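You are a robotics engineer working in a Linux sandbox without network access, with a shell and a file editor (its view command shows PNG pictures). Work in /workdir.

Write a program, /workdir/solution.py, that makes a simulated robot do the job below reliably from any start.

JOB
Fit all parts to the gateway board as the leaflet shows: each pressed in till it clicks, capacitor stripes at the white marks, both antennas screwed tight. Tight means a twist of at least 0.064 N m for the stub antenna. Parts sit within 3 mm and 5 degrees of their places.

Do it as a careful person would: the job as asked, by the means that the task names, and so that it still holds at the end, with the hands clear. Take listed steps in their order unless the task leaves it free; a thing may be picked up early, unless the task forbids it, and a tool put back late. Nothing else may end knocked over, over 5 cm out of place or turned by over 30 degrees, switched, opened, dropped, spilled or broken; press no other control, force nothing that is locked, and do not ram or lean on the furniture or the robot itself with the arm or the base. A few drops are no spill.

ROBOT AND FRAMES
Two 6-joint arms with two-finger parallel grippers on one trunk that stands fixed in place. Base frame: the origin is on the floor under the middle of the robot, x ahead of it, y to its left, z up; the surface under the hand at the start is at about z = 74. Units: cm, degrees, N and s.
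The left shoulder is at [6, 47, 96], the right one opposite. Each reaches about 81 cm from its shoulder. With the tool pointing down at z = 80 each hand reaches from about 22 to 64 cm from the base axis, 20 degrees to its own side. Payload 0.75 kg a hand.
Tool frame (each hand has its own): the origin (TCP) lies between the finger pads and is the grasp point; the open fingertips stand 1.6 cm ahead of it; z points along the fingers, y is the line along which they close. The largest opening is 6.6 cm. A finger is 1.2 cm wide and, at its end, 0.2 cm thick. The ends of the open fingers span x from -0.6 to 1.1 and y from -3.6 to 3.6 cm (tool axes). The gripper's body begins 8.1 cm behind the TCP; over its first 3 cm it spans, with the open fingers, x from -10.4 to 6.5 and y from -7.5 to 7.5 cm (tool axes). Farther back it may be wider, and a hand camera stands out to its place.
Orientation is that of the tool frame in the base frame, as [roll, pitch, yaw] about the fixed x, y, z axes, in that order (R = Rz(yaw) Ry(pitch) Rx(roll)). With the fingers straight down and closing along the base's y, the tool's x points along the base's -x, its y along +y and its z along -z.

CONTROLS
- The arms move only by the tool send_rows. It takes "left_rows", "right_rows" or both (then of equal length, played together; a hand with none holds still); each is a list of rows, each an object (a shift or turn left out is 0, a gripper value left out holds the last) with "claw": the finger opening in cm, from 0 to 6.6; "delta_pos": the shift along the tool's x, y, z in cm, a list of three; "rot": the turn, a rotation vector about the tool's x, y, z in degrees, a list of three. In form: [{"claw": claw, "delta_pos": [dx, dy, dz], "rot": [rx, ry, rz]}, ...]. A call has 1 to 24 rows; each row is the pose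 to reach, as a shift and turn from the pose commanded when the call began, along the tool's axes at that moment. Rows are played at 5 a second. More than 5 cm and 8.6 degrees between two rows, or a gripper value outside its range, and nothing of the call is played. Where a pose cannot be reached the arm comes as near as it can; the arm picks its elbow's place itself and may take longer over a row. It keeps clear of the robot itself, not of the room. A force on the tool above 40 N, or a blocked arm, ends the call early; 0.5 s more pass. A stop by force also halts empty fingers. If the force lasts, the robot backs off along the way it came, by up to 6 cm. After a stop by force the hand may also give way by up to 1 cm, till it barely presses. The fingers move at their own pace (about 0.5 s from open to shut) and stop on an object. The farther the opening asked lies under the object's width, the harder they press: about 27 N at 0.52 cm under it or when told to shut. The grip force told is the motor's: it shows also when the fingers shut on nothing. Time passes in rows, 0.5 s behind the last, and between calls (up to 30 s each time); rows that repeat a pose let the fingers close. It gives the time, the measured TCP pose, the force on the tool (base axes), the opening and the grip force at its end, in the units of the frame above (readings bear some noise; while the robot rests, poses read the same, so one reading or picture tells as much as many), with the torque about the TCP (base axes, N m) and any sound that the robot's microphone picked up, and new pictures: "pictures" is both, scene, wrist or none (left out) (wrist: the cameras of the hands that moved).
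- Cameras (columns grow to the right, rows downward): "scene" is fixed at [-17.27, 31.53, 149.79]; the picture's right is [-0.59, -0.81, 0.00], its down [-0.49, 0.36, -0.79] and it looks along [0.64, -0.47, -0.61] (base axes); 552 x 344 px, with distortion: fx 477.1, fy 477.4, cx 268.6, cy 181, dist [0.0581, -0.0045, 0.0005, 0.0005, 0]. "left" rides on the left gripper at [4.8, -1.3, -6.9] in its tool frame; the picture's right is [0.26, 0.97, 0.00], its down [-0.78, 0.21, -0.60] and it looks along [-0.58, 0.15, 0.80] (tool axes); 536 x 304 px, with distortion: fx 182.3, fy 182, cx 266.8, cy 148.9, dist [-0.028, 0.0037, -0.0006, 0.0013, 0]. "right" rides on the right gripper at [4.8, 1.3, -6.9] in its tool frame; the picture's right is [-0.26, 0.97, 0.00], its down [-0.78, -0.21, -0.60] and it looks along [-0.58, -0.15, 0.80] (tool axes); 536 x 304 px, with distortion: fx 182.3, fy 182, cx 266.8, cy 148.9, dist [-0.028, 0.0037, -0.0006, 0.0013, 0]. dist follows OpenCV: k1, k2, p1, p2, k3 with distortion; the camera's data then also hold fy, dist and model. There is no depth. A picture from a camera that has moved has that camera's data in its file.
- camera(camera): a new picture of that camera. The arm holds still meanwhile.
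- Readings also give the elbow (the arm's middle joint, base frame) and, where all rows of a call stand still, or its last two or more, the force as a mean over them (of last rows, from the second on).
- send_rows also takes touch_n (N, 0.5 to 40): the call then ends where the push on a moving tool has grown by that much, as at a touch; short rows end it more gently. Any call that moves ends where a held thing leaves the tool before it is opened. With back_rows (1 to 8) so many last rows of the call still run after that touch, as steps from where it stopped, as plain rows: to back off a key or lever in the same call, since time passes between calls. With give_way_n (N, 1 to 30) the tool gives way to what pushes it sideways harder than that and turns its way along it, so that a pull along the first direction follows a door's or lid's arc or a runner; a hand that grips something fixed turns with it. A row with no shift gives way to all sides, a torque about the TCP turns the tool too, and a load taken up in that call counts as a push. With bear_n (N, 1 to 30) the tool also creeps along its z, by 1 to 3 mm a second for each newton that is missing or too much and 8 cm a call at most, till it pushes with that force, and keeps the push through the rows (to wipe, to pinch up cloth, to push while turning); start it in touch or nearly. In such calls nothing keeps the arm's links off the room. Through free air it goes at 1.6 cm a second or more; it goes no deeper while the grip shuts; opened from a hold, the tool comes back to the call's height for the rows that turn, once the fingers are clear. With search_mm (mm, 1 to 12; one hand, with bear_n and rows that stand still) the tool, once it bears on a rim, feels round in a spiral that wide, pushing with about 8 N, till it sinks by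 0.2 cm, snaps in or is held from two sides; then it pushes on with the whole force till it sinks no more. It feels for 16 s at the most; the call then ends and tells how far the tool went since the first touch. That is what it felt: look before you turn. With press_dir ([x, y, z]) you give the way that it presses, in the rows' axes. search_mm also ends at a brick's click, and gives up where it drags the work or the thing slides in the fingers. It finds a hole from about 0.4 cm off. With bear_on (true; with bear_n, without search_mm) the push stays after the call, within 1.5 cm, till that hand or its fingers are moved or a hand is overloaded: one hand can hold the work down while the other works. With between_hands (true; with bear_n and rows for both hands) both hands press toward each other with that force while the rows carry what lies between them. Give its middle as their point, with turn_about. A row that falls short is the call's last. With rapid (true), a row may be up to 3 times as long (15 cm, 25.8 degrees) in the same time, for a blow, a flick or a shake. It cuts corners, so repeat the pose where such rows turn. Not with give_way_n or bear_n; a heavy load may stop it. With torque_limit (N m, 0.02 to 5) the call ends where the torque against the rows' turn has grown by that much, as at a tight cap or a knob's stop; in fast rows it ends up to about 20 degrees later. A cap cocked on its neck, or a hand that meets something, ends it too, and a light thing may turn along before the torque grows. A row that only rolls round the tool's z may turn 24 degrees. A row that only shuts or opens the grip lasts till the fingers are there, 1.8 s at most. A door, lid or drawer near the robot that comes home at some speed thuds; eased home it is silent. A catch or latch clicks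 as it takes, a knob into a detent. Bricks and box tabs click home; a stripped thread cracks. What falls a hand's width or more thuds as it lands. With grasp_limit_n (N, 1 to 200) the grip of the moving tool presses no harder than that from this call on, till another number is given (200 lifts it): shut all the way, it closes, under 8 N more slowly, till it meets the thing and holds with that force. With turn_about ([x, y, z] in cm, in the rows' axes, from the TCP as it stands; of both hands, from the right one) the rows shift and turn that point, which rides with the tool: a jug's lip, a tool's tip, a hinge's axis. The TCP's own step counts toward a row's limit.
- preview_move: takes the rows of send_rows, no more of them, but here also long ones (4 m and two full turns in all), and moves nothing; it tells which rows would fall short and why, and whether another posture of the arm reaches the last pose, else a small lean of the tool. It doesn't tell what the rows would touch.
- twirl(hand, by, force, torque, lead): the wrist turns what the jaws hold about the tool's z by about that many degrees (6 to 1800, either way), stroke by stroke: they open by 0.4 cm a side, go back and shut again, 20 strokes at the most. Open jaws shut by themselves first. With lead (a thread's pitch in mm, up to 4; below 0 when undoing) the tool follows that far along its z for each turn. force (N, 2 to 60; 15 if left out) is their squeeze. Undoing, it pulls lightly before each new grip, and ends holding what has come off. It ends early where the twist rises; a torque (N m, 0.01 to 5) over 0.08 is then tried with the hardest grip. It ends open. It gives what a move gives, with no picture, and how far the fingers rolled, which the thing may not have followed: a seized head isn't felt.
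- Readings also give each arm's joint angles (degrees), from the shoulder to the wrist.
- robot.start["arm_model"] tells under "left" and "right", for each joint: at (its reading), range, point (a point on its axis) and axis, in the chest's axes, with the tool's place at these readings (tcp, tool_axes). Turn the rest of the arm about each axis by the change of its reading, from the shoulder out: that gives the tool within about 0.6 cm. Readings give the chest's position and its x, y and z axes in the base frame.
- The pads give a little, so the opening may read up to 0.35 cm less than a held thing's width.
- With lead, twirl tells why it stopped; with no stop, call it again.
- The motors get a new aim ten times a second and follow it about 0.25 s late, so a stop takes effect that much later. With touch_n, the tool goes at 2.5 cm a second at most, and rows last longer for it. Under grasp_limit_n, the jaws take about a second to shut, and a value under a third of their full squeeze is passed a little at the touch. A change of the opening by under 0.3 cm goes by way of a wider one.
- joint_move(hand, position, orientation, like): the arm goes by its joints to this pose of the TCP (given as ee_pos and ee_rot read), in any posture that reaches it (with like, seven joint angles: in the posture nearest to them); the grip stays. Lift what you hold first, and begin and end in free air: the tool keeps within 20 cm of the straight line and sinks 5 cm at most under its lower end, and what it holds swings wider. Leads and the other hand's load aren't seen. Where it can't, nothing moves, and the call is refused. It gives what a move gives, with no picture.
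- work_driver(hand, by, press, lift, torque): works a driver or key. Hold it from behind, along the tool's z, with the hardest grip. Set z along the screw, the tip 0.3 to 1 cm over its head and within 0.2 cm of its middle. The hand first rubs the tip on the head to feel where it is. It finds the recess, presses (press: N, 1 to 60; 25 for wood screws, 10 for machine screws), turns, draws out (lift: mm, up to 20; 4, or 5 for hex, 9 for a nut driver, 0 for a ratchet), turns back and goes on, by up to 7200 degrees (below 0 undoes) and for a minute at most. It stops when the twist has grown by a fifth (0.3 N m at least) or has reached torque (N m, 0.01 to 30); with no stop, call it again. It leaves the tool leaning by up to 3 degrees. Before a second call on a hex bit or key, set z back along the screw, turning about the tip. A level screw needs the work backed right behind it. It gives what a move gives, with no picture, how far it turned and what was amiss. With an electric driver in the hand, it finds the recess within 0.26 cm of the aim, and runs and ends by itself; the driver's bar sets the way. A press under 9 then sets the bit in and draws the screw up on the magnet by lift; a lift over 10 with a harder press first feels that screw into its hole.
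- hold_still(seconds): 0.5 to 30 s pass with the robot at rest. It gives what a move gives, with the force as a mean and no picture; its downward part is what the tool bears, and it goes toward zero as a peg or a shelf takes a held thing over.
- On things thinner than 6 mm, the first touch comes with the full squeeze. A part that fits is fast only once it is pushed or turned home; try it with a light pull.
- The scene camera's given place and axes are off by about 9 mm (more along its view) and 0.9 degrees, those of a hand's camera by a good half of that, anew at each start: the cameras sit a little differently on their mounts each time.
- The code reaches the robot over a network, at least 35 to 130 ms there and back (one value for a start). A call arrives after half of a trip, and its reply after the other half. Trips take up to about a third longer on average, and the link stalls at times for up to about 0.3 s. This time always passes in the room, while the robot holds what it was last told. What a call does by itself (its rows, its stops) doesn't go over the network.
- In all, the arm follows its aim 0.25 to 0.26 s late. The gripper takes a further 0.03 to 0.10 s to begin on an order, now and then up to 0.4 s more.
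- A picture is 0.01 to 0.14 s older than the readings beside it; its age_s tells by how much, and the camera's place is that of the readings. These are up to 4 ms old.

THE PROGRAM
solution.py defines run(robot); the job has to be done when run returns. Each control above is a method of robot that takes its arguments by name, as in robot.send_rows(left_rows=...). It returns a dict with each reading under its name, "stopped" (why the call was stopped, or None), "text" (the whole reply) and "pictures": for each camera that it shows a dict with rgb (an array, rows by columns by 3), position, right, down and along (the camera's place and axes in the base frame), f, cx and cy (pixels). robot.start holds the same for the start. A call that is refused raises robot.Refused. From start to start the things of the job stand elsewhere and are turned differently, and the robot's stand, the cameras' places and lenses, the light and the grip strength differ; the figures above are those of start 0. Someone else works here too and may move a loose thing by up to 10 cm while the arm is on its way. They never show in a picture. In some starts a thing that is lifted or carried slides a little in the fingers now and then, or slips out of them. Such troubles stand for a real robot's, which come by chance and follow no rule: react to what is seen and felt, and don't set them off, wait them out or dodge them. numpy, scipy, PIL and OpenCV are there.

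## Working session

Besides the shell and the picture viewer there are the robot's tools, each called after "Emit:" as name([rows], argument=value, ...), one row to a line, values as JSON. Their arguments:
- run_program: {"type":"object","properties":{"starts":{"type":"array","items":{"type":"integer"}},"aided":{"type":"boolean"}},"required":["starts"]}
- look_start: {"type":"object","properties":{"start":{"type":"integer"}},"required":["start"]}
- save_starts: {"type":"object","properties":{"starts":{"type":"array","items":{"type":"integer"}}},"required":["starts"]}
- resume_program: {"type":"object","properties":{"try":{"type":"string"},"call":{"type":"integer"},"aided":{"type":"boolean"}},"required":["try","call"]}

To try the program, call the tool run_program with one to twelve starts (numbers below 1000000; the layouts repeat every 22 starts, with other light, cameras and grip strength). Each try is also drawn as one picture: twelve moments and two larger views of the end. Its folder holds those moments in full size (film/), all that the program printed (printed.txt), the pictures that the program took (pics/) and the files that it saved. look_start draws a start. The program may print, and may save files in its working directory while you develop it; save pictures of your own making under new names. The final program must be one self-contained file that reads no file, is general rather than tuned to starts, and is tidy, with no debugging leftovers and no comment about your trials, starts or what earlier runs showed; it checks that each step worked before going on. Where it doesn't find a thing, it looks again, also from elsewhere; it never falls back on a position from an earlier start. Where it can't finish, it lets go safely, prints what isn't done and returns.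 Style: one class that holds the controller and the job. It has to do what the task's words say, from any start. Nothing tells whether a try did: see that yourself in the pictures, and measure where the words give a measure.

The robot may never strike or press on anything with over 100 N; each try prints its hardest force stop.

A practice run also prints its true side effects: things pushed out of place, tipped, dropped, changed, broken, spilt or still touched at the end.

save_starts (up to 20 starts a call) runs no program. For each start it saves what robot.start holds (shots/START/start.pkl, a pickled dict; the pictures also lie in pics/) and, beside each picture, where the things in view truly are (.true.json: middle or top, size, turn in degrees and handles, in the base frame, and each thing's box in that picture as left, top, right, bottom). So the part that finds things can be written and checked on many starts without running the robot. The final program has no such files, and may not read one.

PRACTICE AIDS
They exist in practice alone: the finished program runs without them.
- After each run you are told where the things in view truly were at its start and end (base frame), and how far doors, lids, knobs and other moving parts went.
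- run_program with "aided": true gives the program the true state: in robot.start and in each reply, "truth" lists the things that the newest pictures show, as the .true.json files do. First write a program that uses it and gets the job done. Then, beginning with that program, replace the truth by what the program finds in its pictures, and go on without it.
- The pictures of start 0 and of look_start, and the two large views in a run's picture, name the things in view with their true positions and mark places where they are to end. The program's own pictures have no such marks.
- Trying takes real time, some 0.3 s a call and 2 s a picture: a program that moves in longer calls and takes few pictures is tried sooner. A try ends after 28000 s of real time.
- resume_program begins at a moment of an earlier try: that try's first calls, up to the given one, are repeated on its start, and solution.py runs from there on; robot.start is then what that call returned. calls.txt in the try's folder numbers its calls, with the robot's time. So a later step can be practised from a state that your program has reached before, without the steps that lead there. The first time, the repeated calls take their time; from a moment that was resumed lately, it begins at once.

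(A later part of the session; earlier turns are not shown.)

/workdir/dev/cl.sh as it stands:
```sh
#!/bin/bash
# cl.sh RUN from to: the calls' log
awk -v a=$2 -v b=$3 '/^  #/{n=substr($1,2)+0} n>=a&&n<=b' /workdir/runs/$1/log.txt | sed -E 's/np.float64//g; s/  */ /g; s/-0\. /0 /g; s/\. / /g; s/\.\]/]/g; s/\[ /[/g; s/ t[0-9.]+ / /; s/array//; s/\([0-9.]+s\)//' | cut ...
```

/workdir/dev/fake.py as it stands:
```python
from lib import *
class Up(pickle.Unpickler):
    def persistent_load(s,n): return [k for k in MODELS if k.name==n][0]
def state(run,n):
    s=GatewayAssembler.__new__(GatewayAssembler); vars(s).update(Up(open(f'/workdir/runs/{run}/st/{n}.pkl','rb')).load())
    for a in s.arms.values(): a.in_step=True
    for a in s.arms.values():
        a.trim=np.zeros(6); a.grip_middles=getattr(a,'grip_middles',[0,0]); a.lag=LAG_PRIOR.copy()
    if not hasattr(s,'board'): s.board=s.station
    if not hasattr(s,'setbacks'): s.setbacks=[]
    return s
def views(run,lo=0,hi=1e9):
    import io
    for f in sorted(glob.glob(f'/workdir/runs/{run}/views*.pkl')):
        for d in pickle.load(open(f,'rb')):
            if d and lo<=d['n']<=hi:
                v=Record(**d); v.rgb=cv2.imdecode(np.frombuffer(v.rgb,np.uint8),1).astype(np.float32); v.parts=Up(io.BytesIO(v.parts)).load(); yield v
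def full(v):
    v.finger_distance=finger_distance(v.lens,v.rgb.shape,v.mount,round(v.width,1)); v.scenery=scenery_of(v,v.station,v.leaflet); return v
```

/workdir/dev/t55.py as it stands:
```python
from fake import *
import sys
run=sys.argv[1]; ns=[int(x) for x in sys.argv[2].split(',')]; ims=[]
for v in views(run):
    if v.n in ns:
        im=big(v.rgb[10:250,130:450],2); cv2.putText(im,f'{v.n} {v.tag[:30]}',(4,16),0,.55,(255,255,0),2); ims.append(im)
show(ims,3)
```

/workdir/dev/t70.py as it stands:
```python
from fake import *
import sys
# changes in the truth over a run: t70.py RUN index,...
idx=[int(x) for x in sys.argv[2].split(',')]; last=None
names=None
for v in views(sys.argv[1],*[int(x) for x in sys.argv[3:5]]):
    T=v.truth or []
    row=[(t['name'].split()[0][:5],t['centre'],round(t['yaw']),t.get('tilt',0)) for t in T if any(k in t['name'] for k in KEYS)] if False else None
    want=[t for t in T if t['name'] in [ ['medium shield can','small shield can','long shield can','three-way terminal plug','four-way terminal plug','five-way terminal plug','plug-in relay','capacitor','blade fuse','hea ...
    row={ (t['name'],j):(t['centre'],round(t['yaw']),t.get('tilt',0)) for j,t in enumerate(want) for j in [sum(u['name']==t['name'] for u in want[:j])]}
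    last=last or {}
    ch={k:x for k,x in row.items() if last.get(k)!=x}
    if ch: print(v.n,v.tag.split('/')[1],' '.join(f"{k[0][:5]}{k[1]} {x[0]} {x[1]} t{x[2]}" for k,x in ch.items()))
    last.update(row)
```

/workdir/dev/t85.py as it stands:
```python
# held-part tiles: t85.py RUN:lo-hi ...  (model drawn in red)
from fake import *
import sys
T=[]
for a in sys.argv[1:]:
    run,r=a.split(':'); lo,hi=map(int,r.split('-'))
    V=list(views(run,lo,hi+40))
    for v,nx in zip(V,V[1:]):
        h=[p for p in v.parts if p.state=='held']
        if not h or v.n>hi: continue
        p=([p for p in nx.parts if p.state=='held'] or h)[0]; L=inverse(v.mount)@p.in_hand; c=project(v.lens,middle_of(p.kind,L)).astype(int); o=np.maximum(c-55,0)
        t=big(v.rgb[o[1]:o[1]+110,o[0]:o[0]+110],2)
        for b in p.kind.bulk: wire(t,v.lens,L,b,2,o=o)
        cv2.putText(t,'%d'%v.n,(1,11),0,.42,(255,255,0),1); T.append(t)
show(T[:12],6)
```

```bash
cd /workdir; dev/cl.sh 025_start0 752 812 150 | cut -c1-170 | grep -v "bear/press_home"; cd dev; python t85.py 025_start0:755-795 025_start0:870-900
```

```text
 #752 rest/look_from r [-21.71 -37.66 2.84] z [-0.35 0.2 -0.91] F [-5 2 0] w 6.55 0.1 stops so far: 1, the hardest at 40 N
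 #753 travel/look_from r [-22.12 -34.13 2.39] z [-0.28 -0.51 -0.81] F [3 0 3] w 6.55 0.0 stops so far: 1, the hardest at 40 N
PERCEIVE relay [28.8 -61.9 75.6] up[0 0 1] m0.90 ex 
CHECKPOINT 753 relay [28.8 -61.9 75.6] up[0 0 1] m0.90 ex cpu 148
PLAN relay [28.8 -61.9 75.6] up[0 0 1] m0.90 ex -> right K3 more0 slant 0>0 w2.40+1.4 tip[0 0 1.38] y[-1 0 0] camup -0.0>0.0 
 #754 travel/go_over r [-23.28 -36.15 2.7 ] z [0 0 -1] F [3 1 4] w 6.55 0.0 stops so far: 1, the hardest at 40 N
 #755 rest/pick r [-23.32 -36.14 2.69] z [0 0 -1] F [0 2 -2] w 3.74 0.1 stops so far: 1, the hardest at 40 N
 #756 creep/pick r [-23.45 -36.18 1.21] z [0.01 0.01 -1 ] F [3 -1 4] w 3.74 0.1 stops so far: 1, the hardest at 40 N
 #757 creep/pick r [-23.53 -36.12 0.18] z [0 0.01 -1 ] F [-5 2 3] w 3.74 0.1 stops so far: 1, the hardest at 40 N
 #758 rest/pick r [-23.56 -36.11 0.13] z [0 0.01 -1 ] F [-2 2 1] w 2.23 24.3 stops so far: 1, the hardest at 40 N
 #759 lift/pick r* [-23.53 -36.51 0.22] rv [0.6 0 -26.4] F [0 1 -6] w 2.23 24.3 stops so far: 1, the hardest at 40 N
REFIT 1.12 [-0.07 0 0.05 0 -0.63 0 ] 
 #760 travel/go_over r* [-6.07 -12.26 1.91] rv [0 0.6 0.2] F [-6 -2 2] w 2.23 23.9 stops so far: 1, the hardest at 40 N
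REFIT 1.09 [0 0 0 0 0 0] 
SIGHT_SOCKET seat [-5.79 -12.88 0.04] fix [-0.07 -0.31 -0.14] part-seat [-0.28 0.62 1.88 0.07 0.8 0.29] 
 #761 creep/insert r* [-5.59 -12.79 1.36] rv [-0.1 -0.3 0.1] F [1 1 3] w 2.23 24.6 stops so far: 1, the hardest at 40 N
REFIT 1.04 [0 0 0 0 0 0] 
SIGHT_SOCKET seat [-6.38 -14.43 -0.14] fix [-0.03 -0.27 -0.32] part-seat [0.81 1.63 1.5 0.12 0.08 0.67] 
 #762 creep/line_up r* [-5.96 -14.29 1.4 ] rv [-0.2 -0.5 -0.3] F [11 3 -3] w 2.23 24.2 stops so far: 1, the hardest at 40 N
 #763 creep/line_up r* [-6.06 -14.31 1.37] rv [-0.3 -0.6 -0.7] F [2 1 -2] w 2.23 24.7 stops so far: 1, the hardest at 40 N
 #764 creep/line_up r* [-6.08 -14.31 1.37] rv [-0.2 -0.4 -0.5] F [2 0 -2] w 2.23 24.5 stops so far: 1, the hardest at 40 N
 #765 dip/touch_down r* [-6.61 -14.44 0.32] rv [-0.7 1.2 -0.4] F [-6 0 2] w 2.23 24.2 stops so far: 1, the hardest at 40 N
 #766 bear/feel_in r* [-6.6 -14.43 0.17] rv [-0.7 1.2 -0.4] F [4 2 6] w 2.23 24.4 stops so far: 1, the hardest at 40 N
FEEL_IN relay True off [-0.22 0 0.31 -0.43 1.62 0.15] depth 0.82 
 #767 creep/press_home r* [-6.6 -14.43 0.16] rv [-0.7 1.2 -0.4] F [-8 -1 10] w 2.23 23.9 stops so far: 1, the hardest at 40 N
 #774 rest/press_home r* [-6.8 -14.26 -0.16] rv [-0.6 1.6 -0.1] F [-8 -1 0] w 2.23 24.4 stops so far: 1, the hardest at 40 N
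PRESS_HOME relay False off [-0.42 0.17 -0.02 -0.38 2.02 0.47] 
 #775 rest/stands_in r* [-6.77 -14.27 -0.13] rv [-0.6 1.6 -0.1] F [-8 -2 1] w 2.23 24.6 stops so far: 1, the hardest at 40 N
REFIT 1.06 [0 0 0 0 0 -0] 
STANDS_IN False 
 #776 lift/insert r* [-6.63 -14.32 1.83] rv [-0.7 1.6 0 ] F [-2 -1 -6] w 2.23 24.3 stops so far: 1, the hardest at 40 N
REFIT 1.09 [0 0 0 0 0 -0] 
SIGHT_SOCKET seat [-6.35 -14.16 0.18] fix [0 0 0] part-seat [-0.28 -0.16 1.65 -0.69 1.61 -0.03] 
 #777 creep/insert r* [-6.44 -14.15 1.38] rv [-0.1 0.1 -0.3] F [7 2 -1] w 2.23 24.2 stops so far: 1, the hardest at 40 N
REFIT 1.07 [0 0 0 0 0 0] 
SIGHT_SOCKET seat [-6.35 -14.16 0.18] fix [0 0 0] part-seat [-0.09 0.01 1.2 -0.08 0.15 -0.27] 
 #778 creep/line_up r* [-6.36 -14.12 1.36] rv [0 -0.2 -0.3] F [-4 0 -3] w 2.23 23.9 stops so far: 1, the hardest at 40 N
 #779 creep/line_up r* [-6.23 -14.08 1.38] rv [0 -0.4 0.3] F [-4 -1 -1] w 2.23 24.6 stops so far: 1, the hardest at 40 N
 #780 dip/touch_down r* [-6.54 -14.23 0.66] rv [-0.3 0.6 0.6] F [-8 -1 2] w 2.23 25.0 stops so far: 1, the hardest at 40 N
 #781 bear/feel_in r* [-6.65 -14.24 0.27] rv [-0.4 0.9 0.5] F [1 0 2] w 2.23 25.1 stops so far: 1, the hardest at 40 N
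FEEL_IN relay True off [-0.3 -0.08 0.09 -0.35 0.92 0.48] depth 0.82 
 #782 creep/press_home r* [-6.64 -14.23 0.06] rv [-0.4 0.8 0.5] F [-7 0 3] w 2.23 24.5 stops so far: 1, the hardest at 40 N
 #789 rest/press_home r* [-6.45 -14.22 -0.13] rv [-0.4 0.3 0.5] F [-1 -1 -2] w 2.24 25.0 stops so far: 1, the hardest at 40 N
PRESS_HOME relay False off [-0.1 -0.06 -0.31 -0.39 0.33 0.5 ] 
 #790 rest/stands_in r* [-6.36 -14.21 -0.13] rv [-0.4 0 0.5] F [-2 -1 -2] w 2.23 24.4 stops so far: 1, the hardest at 40 N
REFIT 1.06 [0 0 0 0 0 0] 
STANDS_IN True 
 #791 rest/let_go r [-6.32 -13.88 2.8 ] z [0 -0.01 -1 ] F [0 0 -3] w 3.74 0.1 stops so far: 1, the hardest at 40 N
 #792 lift/let_go r [-6.31 -13.86 6.27] z [0.01 -0.01 -1 ] F [-1 0 -7] w 3.74 0.0 stops so far: 1, the hardest at 40 N
 #793 rest/press_top r [-6.27 -13.88 6.32] z [0 -0.01 -1 ] F [0 0 -1] w 0.0 21.1 stops so far: 1, the hardest at 40 N
 #794 travel/go_over r [-5.95 -14.08 6.89] z [0 0 -1] F [2 0 2] w 0.0 21.4 stops so far: 1, the hardest at 40 N
 #795 creep/press_top r [-6.05 -14.09 6.06] z [0 0 -1] F [-4 -2 2] w 0.0 21.4 stops so far: 1, the hardest at 40 N
 #796 creep/line_up r [-5.53 -14.12 6.16] z [0 -0.01 -1 ] F [-10 -2 1] w 0.0 21.0 stops so far: 1, the hardest at 40 N
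 #797 creep/line_up r [-5.69 -14.07 6.18] z [-0.01 0 -1 ] F [-4 0 -2] w 0.0 21.5 stops so far: 1, the hardest at 40 N
 #798 creep/line_up r [-5.49 -14.01 6.18] z [0.01 0 -1 ] F [1 2 -1] w 0.0 21.7 stops so far: 1, the hardest at 40 N
 #799 creep/line_up r [-5.48 -14.14 6.17] z [0 -0.01 -1 ] F [3 2 -2] w 0.0 21.4 stops so far: 1, the hardest at 40 N
 #800 dip/touch_down r [-5.84 -14.21 5.12] z [-0.02 -0.01 -1 ] F [-2 0 4] w 0.0 21.3 stops so far: 1, the hardest at 40 N
 #801 bear/press_top r [-6.37 -14.3 4.28] z [-0.04 -0.02 -1 ] F [3 0 4] w 0.0 21.1 stops so far: 1, the hardest at 40 N
 #802 bear/press_top r [-7.32 -14.49 2.94] z [-0.08 -0.02 -1 ] F [-2 1 4] w 0.0 20.7 stops so far: 1, the hardest at 40 N
 #803 bear/press_top r [-8.04 -14.45 1.81] z [-0.11 -0.03 -0.99] F [5 2 13] w 0.0 21.2 stops so far: 1, the hardest at 40 N
 #804 bear/press_top r [-8.03 -14.45 1.77] z [-0.11 -0.03 -0.99] F [-7 -1 30] w 0.0 21.4 stops so far: 1, the hardest at 40 N
 #805 bear/press_top r [-8 -14.46 1.79] z [-0.11 -0.03 -0.99] F [4 0 39] w 0.0 20.8 stops so far: 1, the hardest at 40 N
 #806 rest/press_top r [-7.89 -14.76 1.87] z [-0.11 -0.03 -0.99] F [1 -2 2] w 0.0 0.1 stops so far: 2, the hardest at 40 N | stopped in row 1 (right h
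TROUBLE the right arm was stopped: stopped in row 1 (right hand): the force on the tool passed its limit at 40 N (the readings are from after the stop
 #807 rest/recover r [-7.87 -15.24 1.89] z [-0.11 -0.03 -0.99] F [0 -3 1] w 0.9 0.1 stops so far: 2, the hardest at 40 N
 #808 lift/recover r [-7.99 -15.01 4.15] z [-0.12 -0.03 -0.99] F [-1 0 -5] w 1.0 0.0 stops so far: 2, the hardest at 40 N
CHECKPOINT 808 relay [46.3 -39.7 78.5] up[0 0 1] m0.90 ex cpu 158
PLAN relay [46.3 -39.7 78.5] up[0 0 1] m0.90 ex -> right K3 more0 slant 0>0 w2.40+1.4 tip[0 0 1.38] y[-1 0 0] camup 0.0>0.0 
 #809 rest/pick r [-7.98 -14.92 4.18] z [-0.12 -0.03 -0.99] F [-1 -1 -0] w 6.6 0.0 stops so far: 2, the hardest at 40 N
 #810 travel/go_over r [-8.06 -14.5 8.09] z [-0.12 -0.03 -0.99] F [-1 0 -6] w 6.6 0.1 stops so far: 2, the hardest at 40 N
 #811 swing/travel r [-7.92 -14.8 8.58] z [-0.12 -0.03 -0.99] F [7 1 -5] w 6.6 0.1 stops so far: 2, the hardest at 40 N
 #812 travel/go_over r [-6.42 -13.84 5.7 ] z [0 0 -1] F [0 1 3] w 6.6 0.1 stops so far: 2, the hardest at 40 N
PERCEIVE relay [46.6 -43 75.5] up[0.88 0.48 0.02] m0.88 lean 
TROUBLE the relay has been moved
CHECKPOINT 812 relay [46.6 -43 75.5] up[0.88 0.48 0.02] m0.88 lean cpu 159
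```

View /workdir/v/a.png

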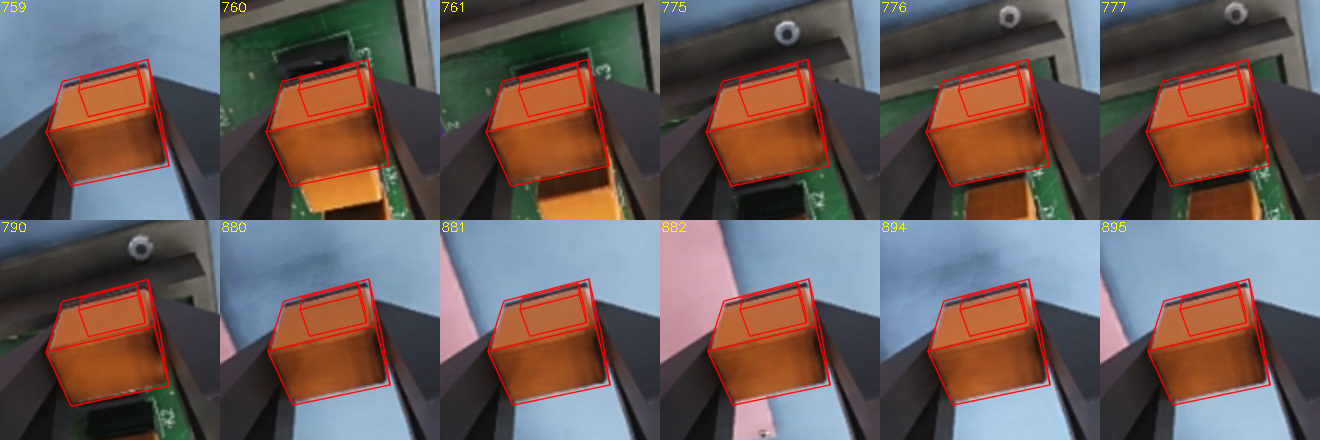

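```bash
cd /workdir; dev/cl.sh 025_start5 184 212 170; cd dev; python t70.py 025_start5 9 180 260; python t55.py 025_start5 196,197,207,209
```

```text
 #184 travel/look_from r [10.43 -47.68 2.6 ] z [0.59 0 -0.81] F [-16 12 4] w 4.31 0.0 
 #185 rest/look_from r [10.37 -47.63 2.53] z [0.58 0 -0.81] F [-6 5 -0] w 6.58 0.0 
 #186 travel/look_from r [9.72 -49.28 2.28] z [0.74 -0.01 -0.67] F [-12 9 5] w 6.58 0.0 
PERCEIVE heat sink [66.5 -83.5 74.8] up[0 0.01 1 ] m1.03 ex 
CHECKPOINT 186 heat sink [66.5 -83.5 74.8] up[0 0.01 1 ] m1.03 ex cpu 55
PLAN heat sink [66.5 -83.5 74.8] up[0 0.01 1 ] m1.03 ex -> right U1 more0 slant 40>40 w2.60+1.4 tip[0 -0.48 1 ] y[-1 0 0] camup 0.6>0.6 
 #187 travel/go_over r [7.66 -50.55 6.72] z [0.61 -0.08 -0.79] F [-11 10 2] w 6.58 0.0 
 #188 travel/go_over r [10.05 -49.24 6.79] z [0.5 -0.27 -0.82] F [-8 5 3] w 6.58 0.1 
 #189 travel/go_over r [12.59 -48.31 1.8 ] z [0.47 -0.43 -0.77] F [-13 7 4] w 6.58 0.2 
 #190 rest/pick r [12.61 -48.3 1.77] z [0.48 -0.43 -0.77] F [5 -3 -2] w 3.99 0.0 
 #191 creep/pick r [12.62 -48.04 0.08] z [0.48 -0.42 -0.77] F [-7 4 4] w 3.99 0.1 
 #192 creep/pick r [12.62 -48.1 -0.78] z [0.48 -0.42 -0.77] F [-11 5 4] w 3.99 0.0 
 #193 rest/pick r [12.68 -48.08 -0.68] z [0.48 -0.42 -0.77] F [6 -4 -1] w 2.51 30.0 
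 #194 lift/pick r* [13.24 -48.57 0.14] rv [0.7 -0.3 48.3] F [15 -7 -7] w 2.51 29.5 
REFIT 1.04 [-0.01 0.01 -0.01 0 -0.23 0 ] 
 #195 travel/go_over r* [12.13 -15.77 6.17] rv [16.8 5.4 25.1] F [18 1 -4] w 2.51 29.7 
 #196 travel/go_over r* [0.2 3.54 2.03] rv [0 0.4 -0.1] F [2 0 3] w 2.51 29.9 
REFIT 0.45 [0 0 0 0 0 0] 
SIGHT_SOCKET seat [-0.04 3.84 0 ] fix [-0.05 0.04 -0.07] part-seat [0.24 -0.3 2.03 0.08 0.28 -0.07] 
 #197 creep/insert r* [-0.06 3.77 1.22] rv [-0.2 0.3 0.2] F [1 -1 3] w 2.51 30.4 
REFIT 0.45 [0 0 0 0 0 0] 
SIGHT_SOCKET seat [-0.06 3.85 0.01] fix [-0.06 0.05 -0.06] part-seat [0 -0.08 1.21 0.07 0.18 0.22] 
 #198 creep/line_up r* [0.05 3.86 1.04] rv [0.2 0 0.2] F [8 4 -3] w 2.51 29.4 
 #199 creep/line_up r* [-0.11 3.91 0.9 ] rv [0.5 0.2 0 ] F [3 2 -4] w 2.51 29.9 
 #200 creep/line_up r* [-0.16 3.86 0.98] rv [0.3 0.2 -0.1] F [4 3 -3] w 2.51 28.9 
 #201 creep/line_up r* [0.08 3.87 0.98] rv [0.3 -0.3 0.3] F [5 2 -3] w 2.51 29.9 
 #202 dip/touch_down r* [-0.01 3.78 0.89] rv [0.1 -0.2 0 ] F [-2 -1 4] w 2.51 30.0 
 #203 bear/feel_in r* [-0.03 3.78 0.8 ] rv [0 0 0] F [-3 -3 5] w 2.51 29.9 
 #204 bear/feel_in r* [-0.04 3.77 0.28] rv [0 -0.2 0.3] F [6 2 3] w 2.51 30.2 heard: snap
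FEEL_IN heat sink True off [0.02 -0.08 0.27 0.24 -0.29 0.37] depth 0.93 
 #205 rest/press_home r* [-0.01 3.78 0.21] rv [0.1 -0.3 0.4] F [7 3 -4] w 2.51 29.9 
PRESS_HOME heat sink True off [0.05 -0.07 0.2 0.33 -0.45 0.49] 
 #206 rest/let_go r [-0.09 4.52 2.25] z [0.01 -0.65 -0.76] F [1 1 -2] w 3.98 0.0 heard: pop
 #207 lift/let_go r [-0.14 4.5 5.8 ] z [0.01 -0.65 -0.76] F [1 0 -5] w 3.98 0.0 
CHECKPOINT 207 heat sink [53 -31.1 77.8] up[0 0 1] m1.03 ex cpu 56
PLAN heat sink [53 -31.1 77.8] up[0 0 1] m1.03 ex -> right U1 more0 slant 0>0 w2.60+1.4 tip[0 0 0.76] y[-1 0 0] camup 0.0>0.0 
 #208 rest/pick r [-0.16 4.44 5.85] z [0 -0.65 -0.76] F [-1 0 -1] w 6.59 0.1 
 #209 travel/go_over r [0.01 3.89 5.06] z [0 0 -1] F [1 1 4] w 6.59 0.0 
PERCEIVE 
TROUBLE the heat sink has been moved
CHECKPOINT 209 heat sink [30 -21 74.8] up[0 0 1] m0.96 cpu 56
 #210 travel/look_from r [-20.4 14.48 2.88] z [-0.36 -0.2 -0.91] F [2 1 4] w 6.59 0.1 
 #211 travel/look_from r [-23.1 16.46 3.05] z [0 -0.59 -0.81] F [-4 -4 3] w 6.59 0.1 
PERCEIVE heat sink [30 -21 74.9] up[0 0 1] m1.09 ex 
CHECKPOINT 211 heat sink [30 -21 74.9] up[0 0 1] m1.09 ex cpu 57
PLAN heat sink [30 -21 74.9] up[0 0 1] m1.09 ex -> right U1 more0 slant 0>0 w2.60+1.4 tip[0 0 0.76] y[-1 0 0] camup 0.0>0.0 
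 #212 travel/go_over r [-22.95 14.3 2.04] z [0 0 -1] F [0 0 4] w 6.59 0.0 
183 let_go heat 0 [66.4, -83.6, 75.0] 139 t0 heat 1 [30.1, -21.0, 75.0] 88 t0
194 pick heat 0 [66.4, -83.6, 77.9] 138 t0
196 go_over heat 0 [53.2, -31.5, 79.7] 90 t1
197 insert heat 0 [52.9, -31.3, 78.9] 90 t1
207 let_go heat 0 [53.0, -31.2, 77.8] 90 t0
217 pick heat 1 [30.0, -20.9, 78.1] 88 t0
218 go_over heat 0 [53.0, -31.2, 77.9] 90 t0 heat 1 [52.7, -31.7, 79.9] 90 t1
219 insert heat 1 [53.2, -31.6, 79.8] 90 t1
```

View /workdir/v/a.png

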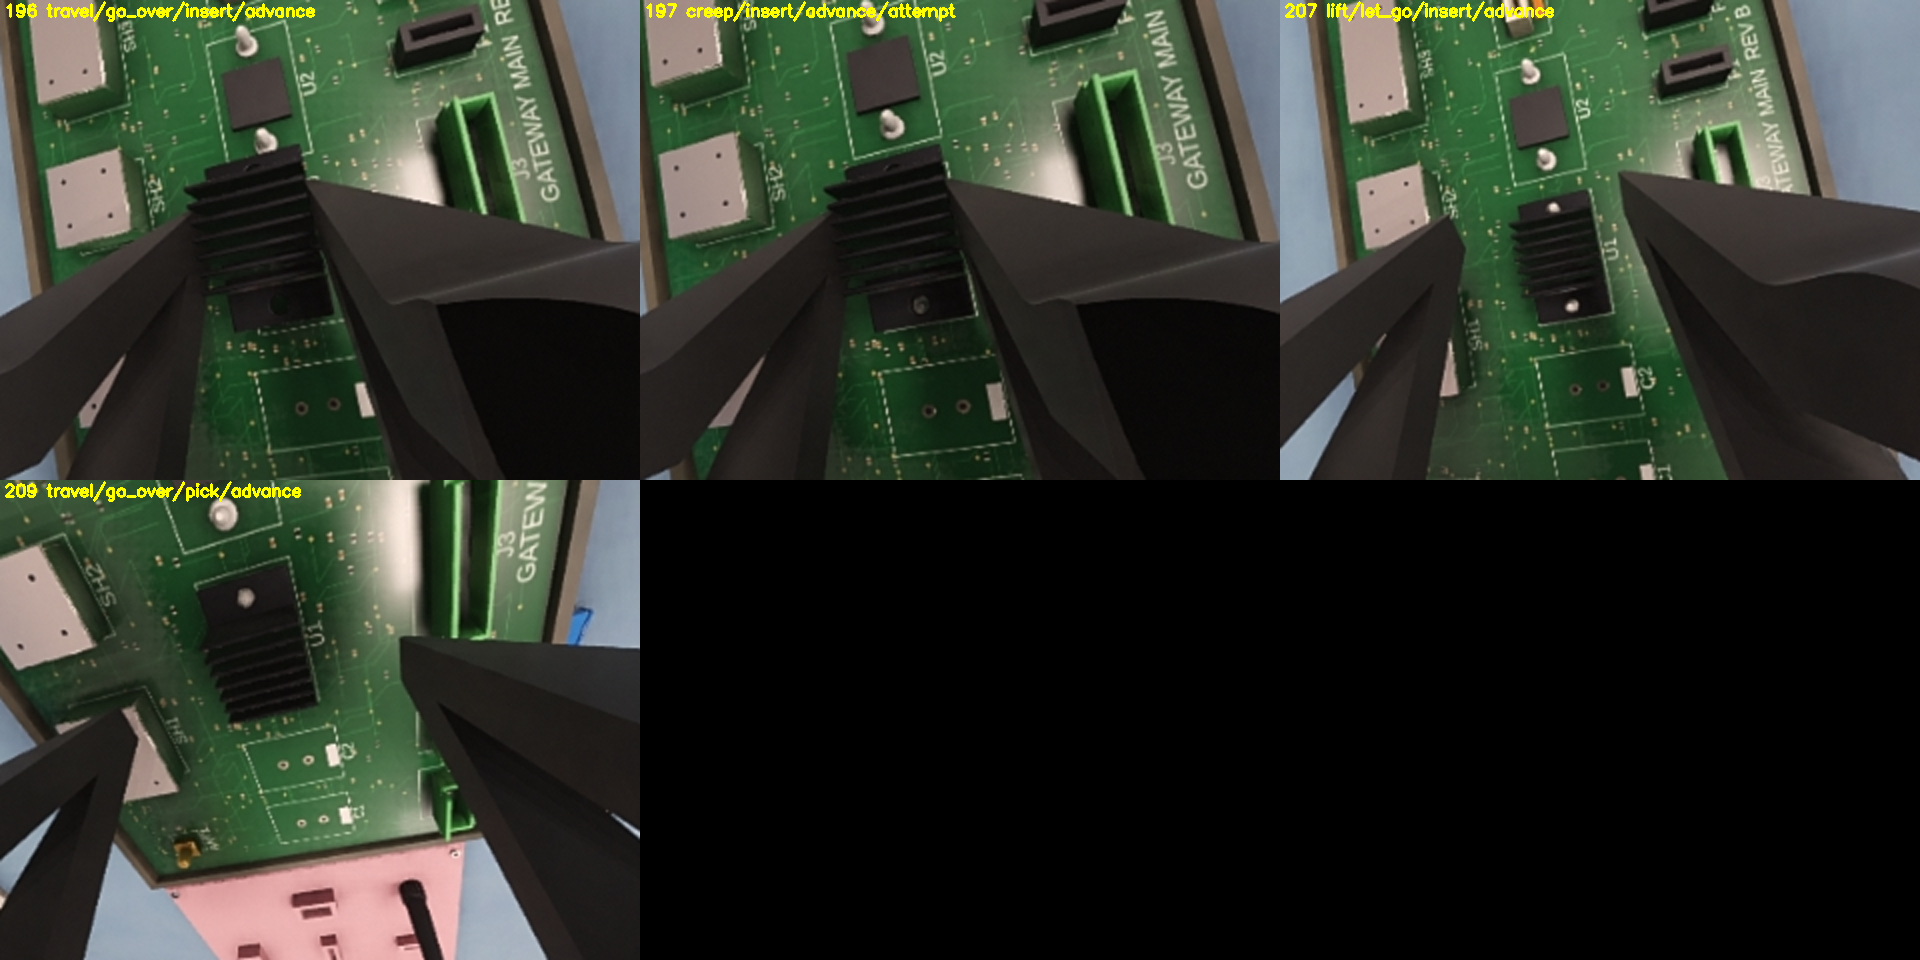

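```bash
cd /workdir/dev; for r in 025_start0 025_start2 025_start12; do python t70.py $r 9 100 500 | grep let_go | tail -2; done; grep -h "PRESS_HOME heat\|FEEL_IN heat sink True" ../runs/0[12]*/log.txt | cut -c1-80 | tail -24; grep -B3 -h "heard: .*pop" ../runs/0[12]*/log.txt | sed -E 's/  */ /g' | cut -c1-150 | tail -50
```

```text
457 let_go heat 0 [53.0, -21.2, 77.9] 90 t0
481 let_go heat 1 [53.0, -26.6, 77.9] 90 t0
161 let_go heat 1 [48.0, -26.2, 77.9] 89 t0
182 let_go heat 0 [48.0, -31.6, 77.9] -90 t0
174 let_go heat 0 [48.0, -6.2, 77.9] 90 t0
198 let_go heat 1 [48.0, -11.6, 77.9] 90 t0
FEEL_IN heat sink True off [-0.06  0.02  0.51  0.14 -0.49  0.45] depth 0.93 (0.0
PRESS_HOME heat sink True off [-0.02  0.06  0.21  0.36 -0.77  0.59] (0.0s)
FEEL_IN heat sink True off [ 0.   -0.06  0.58  0.11 -0.08  0.46] depth 0.93 (0.0
PRESS_HOME heat sink True off [ 0.03  0.    0.04  0.31 -0.25  0.86] (0.0s)
FEEL_IN heat sink True off [-0.    0.07  0.42  0.12  0.57  0.26] depth 0.93 (0.0
PRESS_HOME heat sink True off [ 0.03  0.08 -0.04  0.22  0.57  0.46] (0.0s)
FEEL_IN heat sink True off [0.   0.   0.42 0.38 0.39 0.03] depth 0.93 (0.0s)
PRESS_HOME heat sink True off [0.01 0.07 0.03 0.27 0.29 0.12] (0.0s)
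FEEL_IN heat sink True off [-0.03 -0.01  0.21 -0.13  0.75 -0.39] depth 0.93 (0.0
PRESS_HOME heat sink True off [-0.03 -0.01  0.21 -0.13  0.75 -0.39] (0.0s)
FEEL_IN heat sink True off [-0.01 -0.05  0.31 -0.15  0.59 -0.15] depth 0.93 (0.0
PRESS_HOME heat sink True off [ 0.08 -0.03  0.22  0.06  0.57 -0.24] (0.0s)
FEEL_IN heat sink True off [-0.1  -0.07  0.28 -0.07  0.29  0.15] depth 0.93 (0.0
PRESS_HOME heat sink True off [-0.03 -0.01  0.2  -0.07  0.29  0.15] (0.0s)
FEEL_IN heat sink True off [-0.08 -0.08  0.24  0.15  0.03 -0.19] depth 0.93 (0.0
PRESS_HOME heat sink True off [-0.    0.04  0.35  0.24  0.13 -0.08] (0.0s)
FEEL_IN heat sink True off [-0.12 -0.09  0.44 -0.54 -0.13 -0.06] depth 0.93 (0.0
PRESS_HOME heat sink True off [-0.08 -0.03  0.11 -0.22 -0.41  0.08] (0.0s)
FEEL_IN heat sink True off [-0.04 -0.02  0.61  0.06  0.51 -0.31] depth 0.93 (0.0
PRESS_HOME heat sink True off [ 0.    0.01  0.08  0.06  0.42 -0.26] (0.0s)
FEEL_IN heat sink True off [-0.07  0.06  0.08 -0.16  0.13 -0.07] depth 0.93 (0.0
PRESS_HOME heat sink True off [-0.06  0.08  0.08 -0.06  0.13 -0.06] (0.0s)
FEEL_IN heat sink True off [ 0.02 -0.08  0.27  0.24 -0.29  0.37] depth 0.93 (0.0
PRESS_HOME heat sink True off [ 0.05 -0.07  0.2   0.33 -0.45  0.49] (0.0s)
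 #207 t317.9 creep/line_up r* [5.7 5.99 0.85] rv [ -0.7 -0.9 179.9] F [-14. -5. 2.] w 3.59 26.1 
 #208 t318.7 creep/insert r* [5.75 5.89 0.42] rv [ -0.4 -0.2 180. ] F [-13. -8. 3.] w 3.59 25.5 
 #209 t319.5 creep/insert r* [5.83 5.98 0.05] rv [ -0.2 0.1 179.9] F [-14. -8. 4.] w 3.59 25.9 heard: snap
 #210 t320.5 bear/insert r* [5.84 5.99 0.05] rv [ -0.2 0.1 179.9] F [-11. -7. 4.] w 3.58 25.2 heard: pop
--
 #633 t1270.2 creep/line_up r [11.14 -1.29 2.34] z [ 0. 0.72 -0.7 ] F [ 7. 3. -1.] w 4.88 0.1 stops so far: 1, the hardest at 48 N
 #634 t1271.0 creep/line_up r [11.1 -1.27 2.41] z [ 0. 0.72 -0.7 ] F [10. 3. -3.] w 4.88 0.1 stops so far: 1, the hardest at 48 N
 #635 t1272.3 rest/pick r [11.19 -1.26 2.8 ] z [ 0. 0.72 -0.69] F [6. 1. 0.] w 2.44 27.8 stops so far: 1, the hardest at 48 N
 #636 t1273.8 lift/pick r* [11.87 0.27 4.51] rv [112.5 98.9 -62.1] F [-1. -0. -5.] w 2.44 27.7 heard: pop | stops so far: 1, the hardest at 48 N
--
 #79 t214.1 bear/press_home r* [ 5.79 0.65 -0.1 ] rv [ -0.9 -0.6 179.7] F [ 8. 2. 12.] w 2.56 28.6 
 #80 t215.1 bear/press_home r* [ 5.8 0.64 -0.1 ] rv [ -1.2 -0.5 179.7] F [11. 2. 16.] w 2.56 27.6 
 #81 t216.1 bear/press_home r* [ 5.8 0.64 -0.11] rv [ -1.5 -0.6 179.7] F [12. 3. 22.] w 2.56 28.0 heard: snap
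 #82 t217.0 rest/press_home r* [ 5.78 0.66 -0.05] rv [ -1.5 -0.6 179.7] F [-5. -2. 0.] w 2.56 28.9 heard: pop
--
 #896 t1919.3 creep/insert r* [-0.19 9.62 0.96] rv [-0.2 -1.2 2.6] F [-1. -1. 7.] w 2.02 23.8 stops so far: 1, the hardest at 45 N
REFIT 0.85 [0. 0. 0. 0. 0. 0.] 0.8048171852220637
SIGHT_SOCKET seat [ 0.03 10.27 -0.78] fix [ 0.03 0.75 -0.23] part-seat [-0.22 -0.65 1.74 0.08 -1.3 2.64] (2.3s)
 #897 t1922.9 creep/line_up r* [-0.69 11.92 1.58] rv [-0.9 -2.3 7.8] F [ -7. -10. 3.] w 2.02 23.7 heard: pop | stops so far: 1, the hardest at 45 N
--
FEEL_IN heat sink True off [ 0.02 -0.08 0.27 0.24 -0.29 0.37] depth 0.93 (0.0s)
 #205 t552.9 rest/press_home r* [-0.01 3.78 0.21] rv [ 0.1 -0.3 0.4] F [ 7. 3. -4.] w 2.51 29.9 
PRESS_HOME heat sink True off [ 0.05 -0.07 0.2 0.33 -0.45 0.49] (0.0s)
 #206 t554.2 rest/let_go r [-0.09 4.52 2.25] z [ 0.01 -0.65 -0.76] F [ 1. 1. -2.] w 3.98 0.0 heard: pop
```

```bash
cd /workdir; grep -n "heard: .*pop" runs/0[012]*/log.txt | cut -c1-60; for f in $(grep -l "heard: .*pop" runs/0[012]*/log.txt | head -3); do echo $f; grep -A7 "heard: .*pop" $f | sed -E 's/  */ /g' | cut -c1-150 | head -9; done; grep -i "snap" runs/025_start5/log.txt | tail -5 | cut -c1-200
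```

```text
runs/007_start0/log.txt:97:  #58 t94.2 send4 r [ 0.99 -1.93 
runs/014_start1/log.txt:238:  #210 t320.5 bear/insert r* [5.
runs/021_start12/log.txt:875:  #636 t1273.8 lift/pick r* [11
runs/021_start5/log.txt:98:  #82 t217.0 rest/press_home r* [
runs/025_start12/log.txt:1253:  #897 t1922.9 creep/line_up r
runs/025_start5/log.txt:264:  #206 t554.2 rest/let_go r [-0.
runs/007_start0/log.txt
 #58 t94.2 send4 r [ 0.99 -1.93 7.9 ] z [ 0.02 0.01 -1. ] F [-2. 0. -5.] w 3.22 0.1 {'pictures': 'wrist'} heard: pop
TRUTH heat sink in tool [-1.34 0.69 6.75] in board [ 0.43 -0.48 1.17] yaw 90.0 tilt 0
===== five-way terminal plug
 #59 t96.3 join0 r [ -5.7 -49.25 8.98] z [-0.01 -0. -1. ] F [11. -8. -2.] w 3.22 0.1 
 #60 t97.6 send1 r [ -5.78 -49.19 8.99] z [-0.01 -0. -1. ] F [ 7. -5. -3.] w 3.38 0.0 {'pictures': 'wrist'} 
 #61 t99.0 send3 r [ -5.57 -49.16 2.52] z [-0. -0. -1.] F [ 2. -2. 4.] w 3.38 0.0 
 #62 t99.8 send1 r [ -5.52 -49.04 2.41] z [-0. 0. -1.] F [-9. 7. 2.] w 3.38 0.1 
 #63 t100.6 send1 r [ -5.49 -49.07 2.42] z [-0. 0. -1.] F [-5. 3. 0.] w 3.38 0.1 
runs/014_start1/log.txt
 #210 t320.5 bear/insert r* [5.84 5.99 0.05] rv [ -0.2 0.1 179.9] F [-11. -7. 4.] w 3.58 25.2 heard: pop
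 #211 t321.6 grip/let_go r* [5.92 5.93 0.07] rv [ -0.5 0.3 179.9] F [-10. -7. 5.] w 5.05 0.0 heard: snap
 #212 t322.8 glide/let_go r [5.49 5.99 5.12] z [ 0. -0.03 -1. ] F [-0. -0. -5.] w 5.11 0.0 
 #213 t323.8 grip/look r [5.7 6.12 5.5 ] z [ 0.01 -0.03 -1. ] F [ 2. 1. -5.] w 6.57 0.0 {'pictures': 'wrist'} 
CHECKPOINT 213 medium can cpu 79
 #214 t324.8 travel/look_from r [5.7 6.12 8.38] z [ 0.01 -0.03 -1. ] F [ 0. 0. -6.] w 6.57 0.0 
 #215 t326.9 swing/travel r [-14.31 32.56 8.82] z [ 0.18 0.11 -0.98] F [2. 4. 2.] w 6.57 0.1 
 #216 t327.9 travel/look_from r [-14.36 32.43 3.12] z [ 0.18 0.11 -0.98] F [1. 1. 3.] w 6.57 0.1 
runs/021_start12/log.txt
 #636 t1273.8 lift/pick r* [11.87 0.27 4.51] rv [112.5 98.9 -62.1] F [-1. -0. -5.] w 2.44 27.7 heard: pop | stops so far: 1, the hardest at 48 N
REFIT -0.62 [ 0. 0. -0. -0. -0. 0.] 
 #637 t1277.6 travel/go_over r* [-1.95 -1.9 9.75] rv [-108.2 -9.9 120.4] F [12. 7. -2.] w 2.4 27.0 stops so far: 1, the hardest at 48 N
 #638 t1281.0 travel/go_over r* [-15.49 -11.68 -0.74] rv [-90.5 52.7 90.5] F [2. 0. 3.] w 2.4 26.9 stops so far: 1, the hardest at 48 N
REFIT -0.73 [-0.21 0.02 0.01 0.06 0.76 -0.22] 
 #639 t1282.4 creep/lay_down r* [-15.86 -11.04 -1.78] rv [-90.9 51.6 91.1] F [-7. -3. 12.] w 2.36 26.8 stops so far: 1, the hardest at 48 N
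 #640 t1283.4 creep/lay_down r* [-15.82 -11.02 -1.82] rv [-91.1 51.6 91.1] F [-8. -2. 12.] w 2.36 26.0 stops so far: 1, the hardest at 48 N
 #641 t1284.8 rest/let_go r [-16.14 -10.73 0.02] z [ 0.02 -0.03 -1. ] F [-3. -4. -1.] w 3.97 0.1 stops so far: 1, the hardest at 48 N
  #65 t200.8 bear/feel_in r* [ 5.76 -5.19 -0.09] rv [ 0.5 -0.2 -1.5] F [-2.  2.  8.] w 2.38 29.2  heard: snap
  #90 t255.4 creep/press_home r* [ 5.79  0.71 -0.09] rv [  0.2   0.  -90.1] F [ 8.  2. -2.] w 2.54 28.8  heard: snap
  #180 t499.9 bear/press_home r* [ 5.79  5.92 -0.2 ] rv [  0.3  -0.5 179.1] F [ 5.  2. 10.] w 2.8 29.0  heard: snap
  #204 t552.1 bear/feel_in r* [-0.04  3.77  0.28] rv [ 0.  -0.2  0.3] F [6. 2. 3.] w 2.51 30.2  heard: snap
  #218 t580.0 travel/go_over r* [-0.22  3.32  2.21] rv [-0.  -0.1 -0.3] F [-3. -1.  8.] w 2.5 29.6  heard: snap
```

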